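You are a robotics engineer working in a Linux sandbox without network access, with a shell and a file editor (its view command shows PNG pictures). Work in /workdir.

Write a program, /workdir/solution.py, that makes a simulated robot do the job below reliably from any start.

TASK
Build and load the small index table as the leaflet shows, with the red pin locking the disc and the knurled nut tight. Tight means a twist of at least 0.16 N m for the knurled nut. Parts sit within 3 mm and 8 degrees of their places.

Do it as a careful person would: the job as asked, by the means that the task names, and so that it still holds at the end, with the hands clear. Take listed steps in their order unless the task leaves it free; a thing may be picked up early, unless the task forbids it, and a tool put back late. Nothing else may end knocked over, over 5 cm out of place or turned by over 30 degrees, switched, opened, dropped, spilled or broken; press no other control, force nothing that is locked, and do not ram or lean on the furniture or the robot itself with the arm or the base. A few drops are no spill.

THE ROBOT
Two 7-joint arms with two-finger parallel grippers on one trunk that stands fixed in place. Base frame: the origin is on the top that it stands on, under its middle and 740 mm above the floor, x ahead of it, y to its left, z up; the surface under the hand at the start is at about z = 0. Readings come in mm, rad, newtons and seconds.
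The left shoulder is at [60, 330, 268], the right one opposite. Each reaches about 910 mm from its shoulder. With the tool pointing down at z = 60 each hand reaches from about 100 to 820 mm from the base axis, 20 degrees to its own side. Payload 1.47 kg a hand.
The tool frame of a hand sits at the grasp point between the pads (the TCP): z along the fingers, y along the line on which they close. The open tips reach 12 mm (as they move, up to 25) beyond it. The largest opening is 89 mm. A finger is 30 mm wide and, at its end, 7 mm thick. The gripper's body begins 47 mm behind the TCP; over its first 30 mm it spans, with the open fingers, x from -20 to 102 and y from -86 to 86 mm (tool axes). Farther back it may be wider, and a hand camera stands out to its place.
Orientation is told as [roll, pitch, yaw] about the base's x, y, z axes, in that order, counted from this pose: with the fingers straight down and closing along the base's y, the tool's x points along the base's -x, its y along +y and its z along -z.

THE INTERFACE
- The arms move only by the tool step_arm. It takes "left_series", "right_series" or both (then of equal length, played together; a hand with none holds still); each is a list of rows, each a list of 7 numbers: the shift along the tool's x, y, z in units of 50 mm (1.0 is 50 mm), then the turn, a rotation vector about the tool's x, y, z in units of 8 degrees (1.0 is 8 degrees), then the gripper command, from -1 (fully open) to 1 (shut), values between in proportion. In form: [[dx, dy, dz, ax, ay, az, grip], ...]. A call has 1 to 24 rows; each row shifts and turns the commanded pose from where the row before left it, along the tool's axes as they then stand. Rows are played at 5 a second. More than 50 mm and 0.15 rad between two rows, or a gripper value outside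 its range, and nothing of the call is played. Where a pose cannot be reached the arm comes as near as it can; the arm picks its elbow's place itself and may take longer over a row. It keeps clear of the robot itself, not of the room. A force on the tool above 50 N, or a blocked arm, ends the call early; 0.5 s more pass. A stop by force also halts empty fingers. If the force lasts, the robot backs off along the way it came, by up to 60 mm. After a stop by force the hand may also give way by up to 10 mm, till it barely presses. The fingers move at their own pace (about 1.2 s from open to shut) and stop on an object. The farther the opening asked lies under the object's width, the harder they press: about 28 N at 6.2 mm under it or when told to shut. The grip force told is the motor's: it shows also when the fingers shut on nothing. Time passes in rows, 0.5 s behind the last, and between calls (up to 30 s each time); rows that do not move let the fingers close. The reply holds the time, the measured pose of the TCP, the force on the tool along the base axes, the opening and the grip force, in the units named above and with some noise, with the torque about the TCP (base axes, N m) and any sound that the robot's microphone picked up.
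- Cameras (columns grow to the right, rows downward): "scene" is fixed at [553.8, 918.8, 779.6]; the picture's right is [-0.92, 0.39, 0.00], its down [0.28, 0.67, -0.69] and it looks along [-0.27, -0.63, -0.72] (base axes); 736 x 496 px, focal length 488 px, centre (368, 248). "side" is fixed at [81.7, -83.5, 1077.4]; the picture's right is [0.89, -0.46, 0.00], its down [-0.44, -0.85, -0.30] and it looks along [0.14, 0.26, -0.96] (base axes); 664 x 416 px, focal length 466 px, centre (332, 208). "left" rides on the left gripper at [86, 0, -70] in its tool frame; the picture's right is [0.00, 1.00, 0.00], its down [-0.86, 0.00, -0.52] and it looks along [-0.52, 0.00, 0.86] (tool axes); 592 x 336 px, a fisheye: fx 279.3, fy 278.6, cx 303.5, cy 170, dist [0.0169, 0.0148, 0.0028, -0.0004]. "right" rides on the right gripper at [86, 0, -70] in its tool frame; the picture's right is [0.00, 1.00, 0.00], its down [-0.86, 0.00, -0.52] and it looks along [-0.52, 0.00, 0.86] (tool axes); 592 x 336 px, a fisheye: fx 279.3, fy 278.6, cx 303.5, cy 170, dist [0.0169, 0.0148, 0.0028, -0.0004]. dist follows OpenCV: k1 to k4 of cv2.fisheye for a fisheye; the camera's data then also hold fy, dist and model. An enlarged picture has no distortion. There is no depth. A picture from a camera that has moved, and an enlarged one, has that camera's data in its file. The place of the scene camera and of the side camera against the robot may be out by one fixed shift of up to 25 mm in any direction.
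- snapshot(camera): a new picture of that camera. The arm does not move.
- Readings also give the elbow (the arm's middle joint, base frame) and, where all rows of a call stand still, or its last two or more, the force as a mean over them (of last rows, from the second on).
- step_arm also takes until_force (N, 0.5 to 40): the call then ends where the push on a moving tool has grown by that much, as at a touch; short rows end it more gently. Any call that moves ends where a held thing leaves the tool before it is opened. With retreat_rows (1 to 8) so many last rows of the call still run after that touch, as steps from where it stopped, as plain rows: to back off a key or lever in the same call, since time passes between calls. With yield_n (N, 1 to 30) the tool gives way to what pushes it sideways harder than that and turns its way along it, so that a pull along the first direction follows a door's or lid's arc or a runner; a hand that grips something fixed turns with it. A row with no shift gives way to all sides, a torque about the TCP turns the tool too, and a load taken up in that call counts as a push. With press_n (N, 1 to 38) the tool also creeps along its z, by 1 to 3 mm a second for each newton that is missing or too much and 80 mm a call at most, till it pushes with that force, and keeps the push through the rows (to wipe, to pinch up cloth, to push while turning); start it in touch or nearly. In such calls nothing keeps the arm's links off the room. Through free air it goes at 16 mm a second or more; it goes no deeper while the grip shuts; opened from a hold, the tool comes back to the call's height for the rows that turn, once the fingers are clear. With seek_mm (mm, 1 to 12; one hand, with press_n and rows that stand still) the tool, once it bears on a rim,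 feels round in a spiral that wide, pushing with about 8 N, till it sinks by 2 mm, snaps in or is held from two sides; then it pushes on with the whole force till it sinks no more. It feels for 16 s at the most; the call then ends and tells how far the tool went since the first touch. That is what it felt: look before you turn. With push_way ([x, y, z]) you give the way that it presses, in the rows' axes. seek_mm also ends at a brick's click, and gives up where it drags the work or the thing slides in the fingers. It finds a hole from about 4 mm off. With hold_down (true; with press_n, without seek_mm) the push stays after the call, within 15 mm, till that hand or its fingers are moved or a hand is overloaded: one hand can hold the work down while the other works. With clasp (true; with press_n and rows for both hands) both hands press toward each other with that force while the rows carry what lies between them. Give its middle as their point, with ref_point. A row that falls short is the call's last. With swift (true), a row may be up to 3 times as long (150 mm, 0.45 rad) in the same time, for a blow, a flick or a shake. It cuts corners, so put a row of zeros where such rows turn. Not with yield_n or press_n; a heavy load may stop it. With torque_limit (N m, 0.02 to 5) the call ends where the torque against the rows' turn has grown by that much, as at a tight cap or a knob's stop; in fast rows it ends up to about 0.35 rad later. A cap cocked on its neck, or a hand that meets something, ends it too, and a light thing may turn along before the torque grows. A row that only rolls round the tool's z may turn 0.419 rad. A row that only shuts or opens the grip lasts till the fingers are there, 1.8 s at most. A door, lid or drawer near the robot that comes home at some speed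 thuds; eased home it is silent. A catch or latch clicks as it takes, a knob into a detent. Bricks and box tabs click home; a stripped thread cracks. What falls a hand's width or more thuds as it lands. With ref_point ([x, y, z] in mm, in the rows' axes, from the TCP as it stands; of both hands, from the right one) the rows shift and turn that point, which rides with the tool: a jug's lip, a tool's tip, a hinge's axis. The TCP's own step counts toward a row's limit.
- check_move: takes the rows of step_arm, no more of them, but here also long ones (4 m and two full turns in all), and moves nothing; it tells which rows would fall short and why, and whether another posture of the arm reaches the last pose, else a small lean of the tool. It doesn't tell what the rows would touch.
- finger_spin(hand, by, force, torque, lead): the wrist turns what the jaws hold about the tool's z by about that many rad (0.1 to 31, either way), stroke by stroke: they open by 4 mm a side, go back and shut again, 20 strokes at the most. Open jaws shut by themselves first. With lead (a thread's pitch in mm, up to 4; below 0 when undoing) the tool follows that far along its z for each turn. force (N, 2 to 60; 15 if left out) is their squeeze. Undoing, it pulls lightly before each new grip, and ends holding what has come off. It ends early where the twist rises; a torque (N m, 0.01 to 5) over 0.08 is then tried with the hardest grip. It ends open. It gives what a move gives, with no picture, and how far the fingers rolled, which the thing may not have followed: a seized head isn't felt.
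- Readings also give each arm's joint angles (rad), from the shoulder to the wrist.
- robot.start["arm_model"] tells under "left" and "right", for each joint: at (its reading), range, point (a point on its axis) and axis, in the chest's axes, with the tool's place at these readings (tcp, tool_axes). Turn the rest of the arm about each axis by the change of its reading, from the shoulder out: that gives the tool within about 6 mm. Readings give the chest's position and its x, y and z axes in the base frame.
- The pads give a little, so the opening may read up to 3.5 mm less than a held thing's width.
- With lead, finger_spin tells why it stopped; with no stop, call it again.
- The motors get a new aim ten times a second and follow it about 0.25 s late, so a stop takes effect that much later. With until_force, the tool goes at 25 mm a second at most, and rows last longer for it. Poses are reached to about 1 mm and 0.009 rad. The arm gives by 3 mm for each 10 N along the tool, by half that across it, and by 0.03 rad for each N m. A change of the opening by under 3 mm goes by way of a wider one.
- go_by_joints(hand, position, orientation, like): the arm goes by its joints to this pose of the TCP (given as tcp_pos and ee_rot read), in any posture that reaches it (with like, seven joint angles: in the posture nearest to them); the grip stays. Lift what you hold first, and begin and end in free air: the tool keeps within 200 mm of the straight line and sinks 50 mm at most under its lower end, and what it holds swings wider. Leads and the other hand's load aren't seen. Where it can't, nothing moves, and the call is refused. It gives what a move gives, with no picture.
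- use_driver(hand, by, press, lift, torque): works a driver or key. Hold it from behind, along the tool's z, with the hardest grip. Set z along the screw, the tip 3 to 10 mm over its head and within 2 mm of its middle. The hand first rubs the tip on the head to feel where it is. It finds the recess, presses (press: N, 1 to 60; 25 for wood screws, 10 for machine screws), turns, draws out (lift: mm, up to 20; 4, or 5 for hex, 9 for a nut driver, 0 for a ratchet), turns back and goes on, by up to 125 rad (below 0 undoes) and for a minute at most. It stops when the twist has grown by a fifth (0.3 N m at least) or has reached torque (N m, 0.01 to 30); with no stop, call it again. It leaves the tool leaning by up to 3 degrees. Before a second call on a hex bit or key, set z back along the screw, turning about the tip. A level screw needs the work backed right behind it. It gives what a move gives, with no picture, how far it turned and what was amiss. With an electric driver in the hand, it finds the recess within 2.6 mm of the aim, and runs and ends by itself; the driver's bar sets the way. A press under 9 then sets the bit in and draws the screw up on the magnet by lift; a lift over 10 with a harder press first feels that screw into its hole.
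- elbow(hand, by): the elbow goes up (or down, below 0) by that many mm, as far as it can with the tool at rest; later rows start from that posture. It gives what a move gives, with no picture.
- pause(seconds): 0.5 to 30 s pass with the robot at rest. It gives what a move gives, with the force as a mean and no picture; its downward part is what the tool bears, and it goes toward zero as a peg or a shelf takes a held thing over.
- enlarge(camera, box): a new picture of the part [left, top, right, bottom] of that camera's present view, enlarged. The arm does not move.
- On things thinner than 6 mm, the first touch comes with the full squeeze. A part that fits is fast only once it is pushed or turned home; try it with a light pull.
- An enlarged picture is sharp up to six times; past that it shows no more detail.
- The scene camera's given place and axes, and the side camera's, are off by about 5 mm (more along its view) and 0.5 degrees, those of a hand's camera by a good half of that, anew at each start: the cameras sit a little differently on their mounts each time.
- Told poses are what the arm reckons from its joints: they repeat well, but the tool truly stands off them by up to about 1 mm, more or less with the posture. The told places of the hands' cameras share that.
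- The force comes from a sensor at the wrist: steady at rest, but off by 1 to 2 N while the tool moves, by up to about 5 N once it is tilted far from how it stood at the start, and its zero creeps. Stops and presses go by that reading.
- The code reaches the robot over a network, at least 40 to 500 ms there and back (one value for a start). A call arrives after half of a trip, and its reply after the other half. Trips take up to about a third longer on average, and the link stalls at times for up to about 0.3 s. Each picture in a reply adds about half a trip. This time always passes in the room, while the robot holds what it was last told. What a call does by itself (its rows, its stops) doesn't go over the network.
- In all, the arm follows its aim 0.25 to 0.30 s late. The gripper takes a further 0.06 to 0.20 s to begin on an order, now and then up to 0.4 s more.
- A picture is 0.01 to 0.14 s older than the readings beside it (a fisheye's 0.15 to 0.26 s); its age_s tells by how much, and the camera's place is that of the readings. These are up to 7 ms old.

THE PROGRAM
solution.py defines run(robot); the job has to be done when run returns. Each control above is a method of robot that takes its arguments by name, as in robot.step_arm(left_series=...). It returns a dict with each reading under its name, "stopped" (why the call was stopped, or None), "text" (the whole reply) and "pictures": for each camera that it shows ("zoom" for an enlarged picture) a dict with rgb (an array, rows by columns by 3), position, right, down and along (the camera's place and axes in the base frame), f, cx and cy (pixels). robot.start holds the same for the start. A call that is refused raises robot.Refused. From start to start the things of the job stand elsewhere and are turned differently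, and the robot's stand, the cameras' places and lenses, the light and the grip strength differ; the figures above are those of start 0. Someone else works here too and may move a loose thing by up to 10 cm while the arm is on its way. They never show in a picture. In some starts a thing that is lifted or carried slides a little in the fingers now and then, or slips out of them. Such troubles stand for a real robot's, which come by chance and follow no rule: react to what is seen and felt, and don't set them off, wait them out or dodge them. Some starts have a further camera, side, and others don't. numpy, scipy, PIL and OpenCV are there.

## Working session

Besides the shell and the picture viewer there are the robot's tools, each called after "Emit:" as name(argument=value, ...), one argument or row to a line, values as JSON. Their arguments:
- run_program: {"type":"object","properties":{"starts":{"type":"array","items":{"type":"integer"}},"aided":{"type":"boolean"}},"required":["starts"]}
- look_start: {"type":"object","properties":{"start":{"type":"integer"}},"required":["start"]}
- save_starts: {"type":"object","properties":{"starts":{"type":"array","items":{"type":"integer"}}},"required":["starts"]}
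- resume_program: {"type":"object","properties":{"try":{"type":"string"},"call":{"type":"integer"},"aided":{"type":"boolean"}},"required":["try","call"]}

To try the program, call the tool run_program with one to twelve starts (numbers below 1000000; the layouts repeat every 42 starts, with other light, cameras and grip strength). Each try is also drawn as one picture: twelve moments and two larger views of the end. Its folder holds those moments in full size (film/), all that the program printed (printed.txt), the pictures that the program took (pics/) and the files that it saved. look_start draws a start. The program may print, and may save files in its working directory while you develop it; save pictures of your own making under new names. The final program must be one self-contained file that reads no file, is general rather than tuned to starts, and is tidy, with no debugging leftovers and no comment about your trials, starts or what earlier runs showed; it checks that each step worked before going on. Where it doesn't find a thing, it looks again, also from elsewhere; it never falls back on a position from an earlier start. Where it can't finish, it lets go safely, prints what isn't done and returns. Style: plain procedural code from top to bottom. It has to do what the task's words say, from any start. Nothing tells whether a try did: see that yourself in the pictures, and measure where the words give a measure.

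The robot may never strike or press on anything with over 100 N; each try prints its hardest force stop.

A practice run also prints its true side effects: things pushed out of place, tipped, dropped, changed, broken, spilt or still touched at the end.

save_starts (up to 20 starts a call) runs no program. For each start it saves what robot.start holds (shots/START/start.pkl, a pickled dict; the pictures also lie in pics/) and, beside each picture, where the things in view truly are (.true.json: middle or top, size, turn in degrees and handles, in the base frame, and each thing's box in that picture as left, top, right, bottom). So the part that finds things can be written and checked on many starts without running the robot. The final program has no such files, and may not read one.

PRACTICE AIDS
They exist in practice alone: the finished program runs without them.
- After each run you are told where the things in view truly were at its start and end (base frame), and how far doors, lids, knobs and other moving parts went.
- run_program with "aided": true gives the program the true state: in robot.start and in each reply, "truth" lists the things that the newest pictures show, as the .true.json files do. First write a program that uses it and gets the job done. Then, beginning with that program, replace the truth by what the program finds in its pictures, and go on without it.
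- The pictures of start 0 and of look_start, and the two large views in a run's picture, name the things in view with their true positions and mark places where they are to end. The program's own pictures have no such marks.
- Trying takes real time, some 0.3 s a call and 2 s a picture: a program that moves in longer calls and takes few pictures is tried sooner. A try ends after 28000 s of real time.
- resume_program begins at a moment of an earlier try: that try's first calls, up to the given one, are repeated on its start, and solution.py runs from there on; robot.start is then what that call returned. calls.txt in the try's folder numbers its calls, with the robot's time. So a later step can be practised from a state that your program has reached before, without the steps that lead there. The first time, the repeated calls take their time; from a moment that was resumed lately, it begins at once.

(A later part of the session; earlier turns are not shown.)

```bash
                    thing.place = place
                    return True
            if count:
                return False
    return False


def look_at(job, hand, tool, point, radius, load=None, also=()):
    """Hovers near this pose of the tool, backing off so that the camera looks steeply on the point."""
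    ahead = turn(z=polar(hand, tool)[[1, 3]].sum()) @ [-1, 0, 0]
    lens = tool[:3, :3] @ MOUNT[:3, 3]
    tool = shifted(tool, z=max(0, point[2] + max(95, 2.2 * radius) - tool[2, 3] - lens[2]))
    for back in (50, 25, 0):
        there = shifted(tool, *-ahead * np.clip(lens @ ahead - 36, 0, back))
        there = shifted(there, z=headroom(job, hand, there, job.opening[hand], load))
        x, _, z = carry(inverse(there), point) - MOUNT[:3, 3]
        if not back or -x > 0.8 * radius and reach_cost(hand, there) < 4 and reachable(job, hand, there, job.opening[hand], 0):
            break
    if not travel(job, hand, there, load):
        return None
    return photo_of(job, hand, [point, *(carry(job.aim[hand], p) for p in also)], radius)


def screens_for(job, view, thing):
    """What may hide the thing in this view: the fingers and the things round it."""
    near = [t for t in job.things if t is not thing and t is not job.held
            and np.linalg.norm(middle(t.kind, t.place) - view.camera[:3, 3]) < 320]
    return [finger_screen(view.tool, job.opening[view.hand])] + [(SHAPES[t.kind], t.place) for t in near]


def best_fit(view, kind, places, spread, screens, frame, enough):
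    """Fits from one first guess after another, until a fit is good enough."""
    best = places[0], 0.0
    for place in places:
        best = max(best, fit(view, kind, place, spread, screens, frame=frame), key=lambda result: result[1])
        if best[1] > enough:
            break
    return best


def around(place, steps=(4, 8)):
    return [place] + [shifted(place, r * np.cos(t), r * np.sin(t)) for r in steps for t in np.arange(6) * np.pi / 3]

E
cat > src/p6_plan.py <<'E'

# ------------------------------------------------------------------ choosing a grasp

def grasps(thing):
    """The ways to grip the thing as it lies: tool pose, width, cost."""
    spec, place = GRIPS[thing.kind], thing.place
    point, found = carry(place, spec.point), []
    if place[2, 2] > 0.9:
        depth, leans = spec.point[2] - spec.low, [(0, 0), (-15, 7), (15, 7), (-25, 7), (25, 7)]
        ways = [(heading(place[:3, 0]) + (angle or 0) - 90 + yaw, width) for angle, width in spec.widths.items()
                for yaw in range(0, 360, 15 if angle is None else 180)]
    else:
        depth = min(spec.widths[None] / 2 - 2, 9)
        leans = [(0, 0), (-10, -2), (-15, -2), (-20, -2), (-15, 7), (15, 7), (-25, 7), (25, 7)]
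        ways = [(heading(place[:3, 2]) + yaw, spec.widths[None]) for yaw in (0, 180)]
    for (yaw, width), (tilt, bias), slide in itertools.product(ways, leans, spec.slides):
        axes, low_side = tool_axes(yaw, tilt), -np.sign(tilt)
        inside = (depth + (15 - bias) * low_side * axes[2, 0]) / -axes[2, 2]
        if inside >= 3 and not (slide and tilt):
            tool = pose(point - axes @ [bias * low_side + slide, 0, finger_reach(width) - inside], axes)
            found.append((tool, width, abs(tilt) / 10 * (bias > 0) + abs(slide) / 12))
    return found


def seat_of(job, step, host_place=None):
    host = job.fitted[step.host]
    seat = (host.place if host_place is None else host_place) @ inverse(host.seat) @ step.seat
    return level(*seat[:3, 3], heading(seat[:3, 0]))


def spare_spots(job, thing, hand):
    """Free places on the bench from which this hand can easily take the thing, with their costs."""
    room = ndimage.distance_transform_edt(job.heights[::4, ::4, 0] <= 0) * 4
    spots = []
    for x, y in itertools.product(range(130, 520, 15), range(-560, 800, 15)):
        free = sample(room, (np.array([x, y]) - MAP_CORNER) / 4) - RADIUS[thing.kind]
        radii = {h: np.hypot(x - SHOULDER[h][0], y - SHOULDER[h][1]) for h in HANDS}
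        if free > 14 and 220 < radii[hand] < 660:
            way = np.linalg.norm([x, y] - thing.place[:2, 3])
            spots.append((max(0, 55 - free) / 10 + max(0, radii[hand] - 520) / 40 + max(0, 290 - radii[hand]) / 30
                          + way / 400, x, y, radii))
    chosen = []
    for giver in HANDS:
        mine = []
        for cost, x, y, radii in sorted(spots, key=lambda s: s[0] + max(0, s[3][giver] - 540) / 40):
            if len(mine) < 4 and 220 < radii[giver] < 680 and all(np.hypot(x - u, y - v) > 50 for _, u, v in mine):
                mine.append((cost, x, y))
        chosen += mine
    rest = shifted(thing.place, *-middle(thing.kind, thing.place) * [1, 1, 0])
    rest = shifted(rest, z=-carry(rest, HULL[thing.kind])[:, 2].min())
    return [(level(x, y, 0, yaw) @ rest, cost) for cost, x, y in chosen for yaw in range(0, 360, 30)]


def choose_plan(job, thing, targets, may_relay):
    """The cheapest way to take the thing and bring it to one of the targets, or first to a spare spot."""
    map_room(job, without=thing)
    stops, plans = {}, []

    def stop(hand, tool, opening):
        key = (hand, opening, *np.round(tool[:3].ravel() * 20 + 0.013).astype(int))
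        if key not in stops:
            cost = reach_cost(hand, tool)
            cost += crowding(job, hand, tool, opening) if cost < np.inf else 0
            cost += 6 * sum(h == hand and apart(tool, t) < 25 and angle_between(tool, t) < 20 for h, t in job.mishaps)
            stops[key] = SimpleNamespace(hand=hand, tool=tool, opening=opening, cost=cost, checked=False)
        return stops[key]

    for hand, (tool, width, cost) in itertools.product(HANDS, grasps(thing)):
        pick, held = stop(hand, tool, width + 11), inverse(tool) @ thing.place
        for target, extra in targets if may_relay or pick.cost < np.inf else []:
            drop = stop(hand, target @ inverse(held), width + 2 * GRIPS[thing.kind].gap)
            plans.append(SimpleNamespace(hand=hand, thing=thing, width=width, held=held, pick=pick, drop=drop,
                                         target=target, cost=cost, extra=extra + 0.4 * (hand != job.hand), relay=False))
    for _ in range(150 if plans else 0):
        direct = min(plans, key=lambda p: p.pick.cost + p.drop.cost + 2 * p.cost + p.extra)
        first, last = min(plans, key=lambda p: p.pick.cost + p.cost), min(plans, key=lambda p: p.drop.cost + 2 * p.cost)
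        price = direct.pick.cost + direct.drop.cost + 2 * direct.cost
        relay = may_relay and first.pick.cost + first.cost + last.drop.cost + 2 * last.cost + 4 < price
        if not relay and price == np.inf:
            return None
        unsure = [s for s in ([last.drop, first.pick] if relay else [direct.pick, direct.drop]) if not s.checked]
        if unsure:
            unsure[0].checked = True
            if not reachable(job, unsure[0].hand, unsure[0].tool, unsure[0].opening):
                unsure[0].cost = np.inf
        elif not relay:
            return direct
        else:
            plan, may_relay = choose_plan(job, thing, spare_spots(job, thing, last.hand), False), False
            if plan:
                plan.relay = True
                return plan
    return None

E
cat > src/p7_act.py <<'E'

# ------------------------------------------------------------------ handling a part

def height_over(job, hand, tool):
    return told_pose(job.reply, hand)[2, 3] - tool[2, 3]


def sink(job, hand, tool, extra=0.0, step=2.0, force=8.0):
    """Goes straight down to the height of this pose, or until it touches; gives the height left."""
    here = job.aim[hand]
    move(job, hand, [shifted(here, z=tool[2, 3] + extra - here[2, 3])], step, until_force=force)
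    return height_over(job, hand, tool)


def rise(job, hand, by):
    move(job, hand, [shifted(job.aim[hand], z=by)], 12)


def holds(job, plan):
    return abs(job.reply[plan.hand + "_width"] - plan.width + 1.5) < 3.2


def load_of(plan):
    return carry(plan.held, HULL[plan.thing.kind])


def forget(job, thing):
    """Gives a thing up as not being where it was thought, unless a wider look finds it."""
    map_room(job)
    if not look_again(job, thing):
        job.things.remove(thing)


def take(job, plan):
    """Looks at the part, grips it and lifts it. False if that is to be planned anew."""
    hand, thing = plan.hand, plan.thing
    use(job, hand)
    map_room(job)
    job.opening[hand], job.grip[hand] = plan.pick.opening, grip_command(plan.pick.opening)
    centre = middle(thing.kind, thing.place)
    view = look_at(job, hand, plan.pick.tool, centre, RADIUS[thing.kind] + 14)
    if view is None:
        job.mishaps.append((hand, plan.pick.tool))
        return False
    place, score = best_fit(view, thing.kind, around(thing.place), [5, 5, 0.5, 0.01, 0.01, 5],
                            screens_for(job, view, thing), pose(centre), 0.62)
    if score < 0.5:
        forget(job, thing)
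        return False
    place = shifted(place, z=thing.place[2, 3] - place[2, 3])
    moved = np.linalg.norm(middle(thing.kind, place) - centre) > 5 or angle_between(place, thing.place) > 8
    thing.place = place
    if moved:
        return False
    tool = place @ inverse(plan.held)
    if not travel(job, hand, tool) or sink(job, hand, tool, step=4, force=6) > 2:
        job.mishaps.append((hand, plan.pick.tool))
        rise(job, hand, 30)
        return False
    job.opening[hand], job.grip[hand] = plan.width, 1.0
    stand(job, hand, 3)
    if not holds(job, plan):
        job.mishaps.append((hand, plan.pick.tool))
        let_go(job, hand, plan.width + 16)
        return False
    job.held = thing
    map_room(job, without=thing)
    rise(job, hand, 14)
    return True


def let_go(job, hand, opening):
    job.held = None
    set_fingers(job, hand, opening)
    rise(job, hand, 20)


def mind_the_drop(job, plan):
    """If the part has left the fingers, looks for it below them."""
    if holds(job, plan):
        return False
    thing, job.held = plan.thing, None
    here = middle(thing.kind, job.aim[plan.hand] @ plan.held) - middle(thing.kind, thing.place)
    thing.place = shifted(thing.place, *here[:2])
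    print(f"The {thing.kind} slipped out of the fingers; looking for it.")
    job.opening[plan.hand], job.grip[plan.hand] = FULL_OPEN, -1.0
    forget(job, thing)
    return True


def put_down(job, plan, target):
    """Stands the held part on the bench."""
    hand, tool = plan.hand, target @ inverse(plan.held)
    arrived = travel(job, hand, tool, load_of(plan))
    if mind_the_drop(job, plan):
        return
    if not arrived and apart(target, plan.thing.place) > 1:
        job.mishaps.append((hand, plan.drop.tool))
        return put_down(job, plan, plan.thing.place)
    sink(job, hand, tool, 12, step=4, force=6)
    sink(job, hand, tool, -2, step=1.5, force=5)
    place = told_pose(job.reply, hand) @ plan.held
    plan.thing.place = shifted(target, *(place - target)[:2, 3])
    let_go(job, hand, plan.width + 11)
    map_room(job)


def measure_held(job, view, plan):
    """Finds how the part truly sits in the fingers."""
    kind, expected = plan.thing.kind, view.tool @ plan.held
    frame = pose(carry(expected, GRIPS[kind].point), view.tool[:3, :3])
    screens = [finger_screen(view.tool, plan.width)]
    place, score = fit(view, kind, expected, [1.5, 1, 0.5, 0.03, 0.03, 1.5], screens, frame=frame)
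    guesses = [shifted(expected, z=-drop) for drop in (0, 3, 6, 9)]
    slid, better = best_fit(view, kind, guesses, [3, 1, 4, 0.3, 3, 3], screens, frame, 0.8)
    if better > score + 0.06:
        place, score = slid, better
    if score > 0.4:
        plan.held = inverse(view.tool) @ place
    return score


def measure_seat(job, view, step, plan):
    """Finds the part that carries the seat; False if it is not where it was."""
    host = job.fitted[step.host]
    entry = shifted(seat_of(job, step), z=step.depth)
    screens = screens_for(job, view, host)
    if job.held:
        screens.append((SHAPES[job.held.kind], view.tool @ plan.held))
    place, score = best_fit(view, host.kind, around(host.place, (3,)), [3, 3, 0.4, 0.01, 0.01, 0.7], screens,
                            pose(entry[:3, 3]), 0.6)
    seat = seat_of(job, step, place)
    if score < 0.45 or apart(seat, seat_of(job, step)) > 7:
        return False
    plan.target = seat @ inverse(seat_of(job, step)) @ plan.target
    plan.target[2, 3] = step.seat[2, 3]
    return True


def press_home(job, hand, tool, slack=1.6):
    """Lowers the held part into its seat, feeling for the way in where it catches."""
    for _ in range(3):
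        if sink(job, hand, tool, -2.5) < slack:
            return True
        stand(job, hand, press_n=10, seek_mm=4, push_way=(-job.aim[hand][2, :3]).tolist())
        if height_over(job, hand, tool) < slack:
            return True
    return False


def tighten(job, plan, tool):
    """Sets the nut on its thread and spins it down until it is tight."""
    hand = plan.hand
    sink(job, hand, tool, 6, step=1.5, force=5)
    for _ in range(8):
        job.reply = job.robot.finger_spin(hand=hand, by=25, force=15, torque=0.3, lead=1.25)
        job.aim[hand] = told_pose(job.reply, hand)
        print(height_over(job, hand, tool), job.reply["text"][:400])
        if job.reply["stopped"]:
            return True
    return False


def insert(job, plan, step):
    """Brings the held part to its seat and lets go of it there."""
    hand, kind = plan.hand, step.kind
    entry = shifted(plan.target, z=step.depth)[:3, 3]
    for _ in range(3):
        in_hand = middle(kind, plan.held)
        if kind == "disc":
            view = look_at(job, hand, plan.drop.tool, entry, 30, load_of(plan))
            view = view and photo_of(job, hand, [carry(job.aim[hand], in_hand)], 85)
        else:
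            view = look_at(job, hand, plan.drop.tool, entry, max(28, RADIUS[kind]), load_of(plan), [in_hand])
        if mind_the_drop(job, plan):
            return False
        if view is None:
            break
        measure_held(job, view, plan)
        if kind != "disc" and not measure_seat(job, view, step, plan):
            job.base_in_doubt = True
            break
        tool = plan.target @ inverse(plan.held)
        ready = travel(job, hand, tool, load_of(plan)) and sink(job, hand, tool, step.depth + 4, step=4) < step.depth + 6
        if ready and holds(job, plan) and (tighten(job, plan, tool) if kind == "nut" else press_home(job, hand, tool)):
            plan.thing.place = plan.target
            let_go(job, hand, plan.drop.opening)
            return True
        rise(job, hand, max(5, step.depth + 15 - height_over(job, hand, tool)))
    if not mind_the_drop(job, plan):
        job.mishaps.append((hand, plan.drop.tool))
        put_down(job, plan, plan.thing.place)
    return False


def is_seated(job, plan, step):
    """Looks whether the part sits where it belongs."""
    thing, centre = plan.thing, middle(plan.thing.kind, plan.target)
    map_room(job)
    view = look_at(job, plan.hand, plan.drop.tool, centre, RADIUS[thing.kind] + 8)
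    if view is None:
        return True
    guesses = [shifted(plan.target, z=up) for up in (0, 4, 8)]
    place, score = best_fit(view, thing.kind, guesses, [1.5, 1.5, 2, 1, 1, 3], screens_for(job, view, thing),
                            pose(centre), 0.6)
    if score < 0.4:
        forget(job, thing)
        return False
    error = middle(thing.kind, place) - centre
    if np.linalg.norm(error[:2]) > 2.5 or error[2] > 2.5 or angle_between(place, plan.target) > 6:
        thing.place = level(*place[:3, 3], heading(place[:3, 0]))
        return False
    seat, period = seat_of(job, step), SYMMETRY.get(thing.kind, 1)
    yaw = heading(seat[:3, 0])
    yaw += (heading(place[:3, 0]) - yaw + period / 2) % period - period / 2
    thing.place, thing.seat = level(*place[:2, 3], step.seat[2, 3], yaw), step.seat
    job.fitted[step.name] = thing
    return True


def find_base_again(job):
    """Looks for the base anew, and takes what is fitted on it along."""
    base = job.fitted["base"]
    before, job.base_in_doubt = base.place, False
    if look_again(job, base):
        for thing in [t for t in job.fitted.values() if t is not base]:
            thing.place = base.place @ inverse(before) @ thing.place


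def do_step(job, step):
    """Carries out one step of the leaflet, starting it over as often as it goes wrong."""
    surveys = 0
    for _ in range(12):
        if job.base_in_doubt:
            find_base_again(job)
        loose = [t for t in job.things if t.kind == step.kind and t.seat is None]
        if not loose and surveys < 2:
            surveys += 1
            take_stock(job, survey(job, (-60, 60)[surveys % 2]))
            continue
        seat = seat_of(job, step)
        targets = [(seat @ level(0, 0, 0, yaw), 0) for yaw in range(0, 360, SYMMETRY.get(step.kind, 15))]
        loose.sort(key=lambda t: (-t.relays, apart(t.place, seat)))
        plan = next(filter(None, (choose_plan(job, t, targets, t.relays < 3) for t in loose)), None)
        if plan is None:
            return False
        if step.kind == "disc" and not plan.relay:
            map_room(job)
            view = look_at(job, plan.hand, plan.drop.tool, carry(seat, (15, -15, 0)), 85)
            if view is None or not measure_seat(job, view, step, plan):
                job.base_in_doubt = True
                continue
        if not take(job, plan):
            continue
        if plan.relay:
            plan.thing.relays += 1
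            put_down(job, plan, plan.target)
        elif insert(job, plan, step) and is_seated(job, plan, step):
            return True
    return False


def prepare(robot):
    """Looks over the bench, sets up the cameras and finds the base."""
    job = SimpleNamespace(
        robot=robot, reply=robot.start, hand=HANDS[0], held=None, things=[], fitted={}, mishaps=[],
        false_sightings=[], base_in_doubt=False, aim={h: told_pose(robot.start, h) for h in HANDS},
        grip={h: -1.0 for h in HANDS}, opening={h: FULL_OPEN for h in HANDS}, mount={h: MOUNT for h in HANDS},
        strangers=np.zeros(MAP_SIZE, np.int16))
    map_room(job)
    for hand in HANDS:
        park_by_joints(job, hand)
    for shift in (0, 60, -60):
        views = survey(job, shift)
        take_stock(job, views)
        if any(t.kind == "base" for t in job.things):
            break
    for hand in HANDS:
        calibrate(job, hand)
    take_stock(job, views)
    for base in [t for t in job.things if t.kind == "base"]:
        base.seat, job.fitted["base"] = np.eye(4), base
    return job


def run(robot):
    job = prepare(robot)
    left = list(STEPS)
    while left and "base" in job.fitted and do_step(job, left[0]):
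        print("Fitted:", left.pop(0).name)
    for hand in HANDS:
        park(job, hand)
    print("Not done: " + ", ".join(s.name for s in left) if left else "The index table is built and loaded.")
E
cat > devrun.py <<'E'
"""dev wrapper: logs, overlays and state snapshots round core.py"""
import sys,pickle,time,os,glob,traceback,builtins
sys.path.insert(0,'/workdir')
import core as C, numpy as np, cv2
np.set_printoptions(precision=2,suppress=True,linewidth=200)
S=dict(n=0,pic=0,t=0,t0=time.time(),step='prep')
def log(*a):
    with open('log.txt','a') as f: builtins.print(f"[{S['n']} {S['t']:.0f}s]",*a,file=f)
class Proxy:
    def __init__(s,r): s.r=r;s.start=r.start;s.Refused=r.Refused
    def __getattr__(s,name):
        f=getattr(s.r,name)
        def g(**k):
            S['n']+=1
            try: r=f(**k)
            except s.Refused as e: log('REFUSED',name,str(e)[:200]);raise
            S['t']=r.get('time_s',S['t']) or S['t']
            if name=='check_move':
                if 'every row' not in r['text']: log('  check:',r['text'][:110].replace('\n',' '))
            elif name=='finger_spin' or 'seek_mm' in k or 'press_n' in k: log(' ',name,{a:b for a,b in k.items() if 'series' not in a},r['stopped'],'|',' '.join(l for l in r['text'].split('\n') if not l.startswith(('left_','right_','chest','time_s')))[:420])
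            elif r.get('stopped') or 'heard' in r['text'].lower() or 'sound' in r['text'].lower():
                h='left' if 'left_series' in k else 'right';log('  stop:',str(r['stopped'])[:90],np.array(r[h+'_force']),'w',r[h+'_width'],' '.join(l for l in r['text'].split('\n') if 'ound' in l or 'heard' in l)[:100])
            return r
        return g
def overlay(v,kind,P,screens,text):
    if not hasattr(v,'ov'): v.ov=np.clip(v.image,0,255).astype(np.uint8);S['pic']+=1;v.name=f"v{S['pic']:03d}";v.nt=0;cv2.putText(v.ov,f"{v.name} {S['step']}",(4,585),0,.6,(255,255,255),1,cv2.LINE_AA)
    for p in C.shown_edges(v,kind,P,screens)[1]: cv2.circle(v.ov,tuple(int(round(x*16)) for x in np.clip(p,-1e4,1e4)),18,(255,0,255),-1,cv2.LINE_AA,4)
    v.nt+=1;cv2.putText(v.ov,text,(4,22*v.nt),0,.7,(255,255,0),2,cv2.LINE_AA);cv2.imwrite(v.name+'.jpg',v.ov[...,::-1])
    if KEEP: pickle.dump({k:(x.round().astype(np.uint8) if k=='image' else x) for k,x in vars(v).items() if k!='ov'}|dict(kind=kind,place=P,screens=screens),open(f'{v.name}_{v.nt}.pkl','wb'))
    return v.name
KEEP=True
def wrap(name,after):
    f=getattr(C,name)
    def g(*a,**k):
        r=f(*a,**k);after(r,*a,**k);return r
    setattr(C,name,g)
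def diff(A,B,kind,F=np.eye(3)):
    return F.T@(C.middle(kind,A)-C.middle(kind,B)),C.Rotation.from_matrix(F.T@A[:3,:3]@B[:3,:3].T@F).as_rotvec(degrees=True)
def install():
    C.print=lambda *a:(log('PRINT',*a))
    def bf(r,v,kind,places,spread,screens,frame,enough):
        if sys._getframe(2).f_code.co_name=='measure_held': return
        log(' ',sys._getframe(2).f_code.co_name,overlay(v,kind,r[0],screens,f'{kind} {r[1]:.2f}'),kind,f'{r[1]:.2f}',*diff(r[0],places[0],kind))
    wrap('best_fit',bf)
    mh=C.measure_held
    def held(job,v,plan):
        H=plan.held;s=mh(job,v,plan);k=plan.thing.kind
        log('  held',overlay(v,k,v.tool@plan.held,[C.finger_screen(v.tool,plan.width)],f'held {s:.2f}'),f'{s:.2f}',*diff(plan.held,H,k),'w',job.reply[plan.hand+'_width']);return s
    C.measure_held=held
    def cp(p,job,t,targets,may):
        log(' plan',t.kind,C.middle(t.kind,t.place)[:2].round(),'NONE' if p is None else f"{p.hand} relay={p.relay} w={p.width} pick {C.polar(p.hand,p.pick.tool)[[0,1,3,5]].round()} c={p.pick.cost:.1f} drop {C.polar(p.hand,p.drop.tool)[[0,1,3,5]].round()} c={p.drop.cost:.1f} g={p.cost:.1f}")
    wrap('choose_plan',cp)
    wrap('sink',lambda r,job,h,tool,extra=0,**k:log(f'  sink to {extra} left {r:.1f} xy',(C.told_pose(job.reply,h)-tool)[:2,3],'F',np.array(job.reply[h+'_force'])))
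    wrap('move',lambda r,job,h,poses,*a,**k:None if r or k else log('  MOVE SHORT',h,C.polar(h,poses[-1]).round(),C.polar(h,job.aim[h]).round(),np.array(job.reply[h+'_joint angles']),job.reply['stopped']))
    wrap('calibrate',lambda r,job,h:log('cal',h,(job.mount[h]-C.MOUNT)[:3,3],C.Rotation.from_matrix(C.MOUNT[:3,:3].T@job.mount[h][:3,:3]).as_rotvec(degrees=True)))
    def ts(r,job,views):
        log('stock',' '.join(f'{t.kind}({t.place[0,3]:.0f},{t.place[1,3]:.0f})' for t in job.things if t.seat is None),'MISSING',[k for k,c in C.COUNT.items() if sum(t.kind==k for t in job.things)<c])
        pickle.dump([C.SimpleNamespace(**{**vars(v),'image':v.image.round().astype(np.uint8)}) for v in views],open(f"survey{S['n']}.pkl",'wb'))
    wrap('take_stock',ts)
    def det(r,v,kinds):
        if sys._getframe(2).f_code.co_name=='look_again':
            log('  wide',overlay(v,'bush',C.level(0,0,-900),(),str(kinds)),[(round(s,2),k,P[:3,3].round()) for s,k,P in C.best_guesses(r)])
    wrap('detect',det)
    for n in('take','insert','is_seated','look_again'): wrap(n,lambda r,*a,n=n,**k:None if r else log(' FAIL',n))
def main(robot,resume=None,upto=99):
    install();robot=Proxy(robot);k0=0
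    if resume:
        job,k0,S['n']=pickle.load(open(resume,'rb'));job.robot=robot;C.map_room(job)
    else: job=C.prepare(robot)
    done=k0
    try:
        for k in range(k0,min(upto,len(C.STEPS))):
            st=C.STEPS[k];S['step']=st.name;log(f'== {k} {st.name}')
            pickle.dump((C.SimpleNamespace(**{a:b for a,b in vars(job).items() if a not in('robot','heights')}),k,S['n']),open(f'state{k}.pkl','wb'))
            if not C.do_step(job,st): break
            done=k+1
        for h in C.HANDS: C.park(job,h)
    except Exception: log(traceback.format_exc());print(traceback.format_exc()[-500:])
    print('done',done,'real',round(time.time()-S['t0']));log('END done',done)
E
cat > solution.py <<'E'
import sys; sys.path.insert(0,'/workdir')
import devrun
def run(robot): devrun.main(robot)
E
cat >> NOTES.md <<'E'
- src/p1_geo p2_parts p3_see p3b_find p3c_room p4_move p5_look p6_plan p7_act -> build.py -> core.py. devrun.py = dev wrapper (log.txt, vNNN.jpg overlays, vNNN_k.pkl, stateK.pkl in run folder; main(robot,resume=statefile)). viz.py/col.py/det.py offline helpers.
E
python3 build.py; export OMP_NUM_THREADS=1; python3 t.py pics/a.png 9 & python3 t.py pics/b.png 5; wait
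cat > t2.py <<'E'
from viz import *
import core,time
core.reachable=lambda *a,**k:True
for k in (9,5):
    T,st=pickle.load(open(f'pics/room{k}.pkl','rb'))
    job=SimpleNamespace(things=[new_thing(t.kind,t.place) for t in T],strangers=st,fitted={},mishaps=[],hand='left')
    b=[t for t in job.things if t.kind=='base'][0];b.seat=np.eye(4);job.fitted['base']=b
    for s in STEPS:
        t=[t for t in job.things if t.kind==s.kind and t.seat is None][0];seat=seat_of(job,s);t0=time.time()
        for _ in range(3):
            p=choose_plan(job,t,[(seat@level(0,0,0,y),0) for y in range(0,360,SYMMETRY.get(s.kind,15))],True)
            print(k,s.kind,'NONE' if p is None else f"{p.hand} relay={p.relay} w={p.width} pick {polar(p.hand,p.pick.tool)[[0,1,3,5]].round()} c={p.pick.cost:.1f} drop {polar(p.hand,p.drop.tool)[[0,1,3,5]].round()} c={p.drop.cost:.1f} g={p.cost:.1f}",round(time.time()-t0,1))
            if p and p.relay: t.place=p.target
            else: break
        t.place=seat;t.seat=s.seat;job.fitted[s.name]=t
E
python3 t2.py
```

```text
9 20 bas0.78 bus0.72 pin0.67 pie0.69 [24.9  1.5  0.1]
5 20 pin0.72 [32.4  0.9  0.1]
9 block NONE 0.1
9 bearing NONE 0.1
9 bush NONE 0.1
9 spacer right relay=False w=28 pick [561.  73. 197.   0.] c=0.0 drop [370.  45. 138.  -0.] c=1.4 g=0.0 0.4
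9 disc left relay=False w=43 pick [373. -31.  66.   0.] c=0.0 drop [478. -57.  90.   0.] c=0.0 g=0.0 0.3
9 pin NONE 0.3
9 cover left relay=False w=48 pick [448.  -4. 274.   0.] c=0.0 drop [478. -57. 240.  -0.] c=0.0 g=0.0 0.2
9 nut right relay=False w=34 pick [452.  94. 176.   0.] c=0.0 drop [370.  45. 138.   0.] c=0.0 g=0.0 0.3
9 nest NONE 0.1
9 nest right relay=False w=50 pick [383.  11. 136.   0.] c=0.0 drop [414.  40. 144.   0.] c=1.5 g=0.0 0.1
9 nest left relay=False w=50 pick [565. -43.  38.   0.] c=0.9 drop [431. -53. 146.   0.] c=1.5 g=0.0 0.1
9 nest left relay=False w=50 pick [616. -76.  60.   0.] c=0.0 drop [445. -65.  68.  -0.] c=4.0 g=1.6 0.1
9 piece left relay=False w=11.2 pick [413. -73. 153.   0.] c=1.0 drop [527. -60. 153.  -0.] c=0.0 g=0.0 0.1
9 piece right relay=False w=11.2 pick [488.   1. 125.   0.] c=0.0 drop [414.  40. 144.   0.] c=0.0 g=0.0 0.1
9 piece right relay=False w=11.2 pick [237. -12. 167.   0.] c=1.4 drop [410.  51. 223.   0.] c=0.0 g=0.0 0.1
9 piece left relay=False w=15.5 pick [577. -91. 340. -15.] c=4.2 drop [451. -63. 156. -15.] c=0.4 g=1.5 0.1
9 arm right relay=False w=24 pick [315. -18. 168.   0.] c=0.0 drop [308.  29. 244.   0.] c=0.4 g=0.0 0.1
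9 sensor left relay=False w=14 pick [460. -90.  60.   0.] c=0.0 drop [527. -60.  63.  -0.] c=0.0 g=0.0 0.4
5 block left relay=False w=26 pick [615.  58. 259. -15.] c=0.0 drop [181.  34. 231. -15.] c=2.7 g=1.5 0.1
5 bearing left relay=False w=42 pick [404.  35. 235.   0.] c=0.0 drop [251.  36. 244.  -0.] c=1.6 g=0.0 0.1
5 bush NONE 0.1
5 spacer left relay=False w=28 pick [692.  51. 219.   0.] c=1.4 drop [251.  36. 214.  -0.] c=1.9 g=0.0 0.3
5 disc left relay=False w=43 pick [464.  53. 287.   0.] c=0.0 drop [251.  36. 109.  -0.] c=0.3 g=0.0 0.2
5 pin left relay=True w=22 pick [220. -44. 212. -15.] c=0.0 drop [489. -34. 202. -15.] c=0.0 g=0.0 1.4
5 pin left relay=False w=22 pick [476. -35.  23. -15.] c=2.5 drop [176.  40. 105.  75.] c=0.4 g=0.0 1.6
5 cover left relay=False w=48 pick [509.  77. 193.   0.] c=0.0 drop [251.  36. 289.   0.] c=0.0 g=0.0 0.2
5 nut left relay=False w=34 pick [323.  92. 178.   0.] c=0.0 drop [251.  36. 139.  -0.] c=0.0 g=0.0 0.3
5 nest NONE 0.1
5 nest right relay=True w=36 pick [587.  77. 124.   0.] c=0.0 drop [619.  44. 156.   0.] c=0.0 g=0.0 0.6
5 nest left relay=False w=50 pick [501. -27. 138.   0.] c=0.0 drop [296.  29. 146.   0.] c=0.4 g=0.0 0.7
5 nest NONE 0.1
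5 nest left relay=False w=50 pick [205. -88. 280.   0.] c=3.0 drop [200.  50. 125.   0.] c=6.6 g=1.6 0.1
5 piece left relay=False w=11.2 pick [266. -58. 115.   0.] c=7.5 drop [219.  24. 241.  -0.] c=1.5 g=0.0 0.1
5 piece left relay=False w=11.2 pick [201.  74. 178. -15.] c=0.0 drop [295.  29. 146. -15.] c=0.0 g=1.5 0.1
5 piece left relay=False w=11.2 pick [341. -38. 128.   0.] c=0.0 drop [291.  44. 221.  -0.] c=0.0 g=0.0 0.1
5 piece right relay=True w=15.5 pick [537.  84.  51.   0.] c=0.3 drop [510.  64.  71.   0.] c=0.0 g=0.0 0.6
5 piece left relay=False w=11.2 pick [297. -42.  88.   0.] c=0.0 drop [212.  46. 130.  -0.] c=1.8 g=0.0 0.6
5 arm NONE 0.1
5 sensor left relay=False w=14 pick [221.  -9.  99.   0.] c=2.0 drop [219.  25.  61.  -0.] c=0.0 g=0.0 0.3
```

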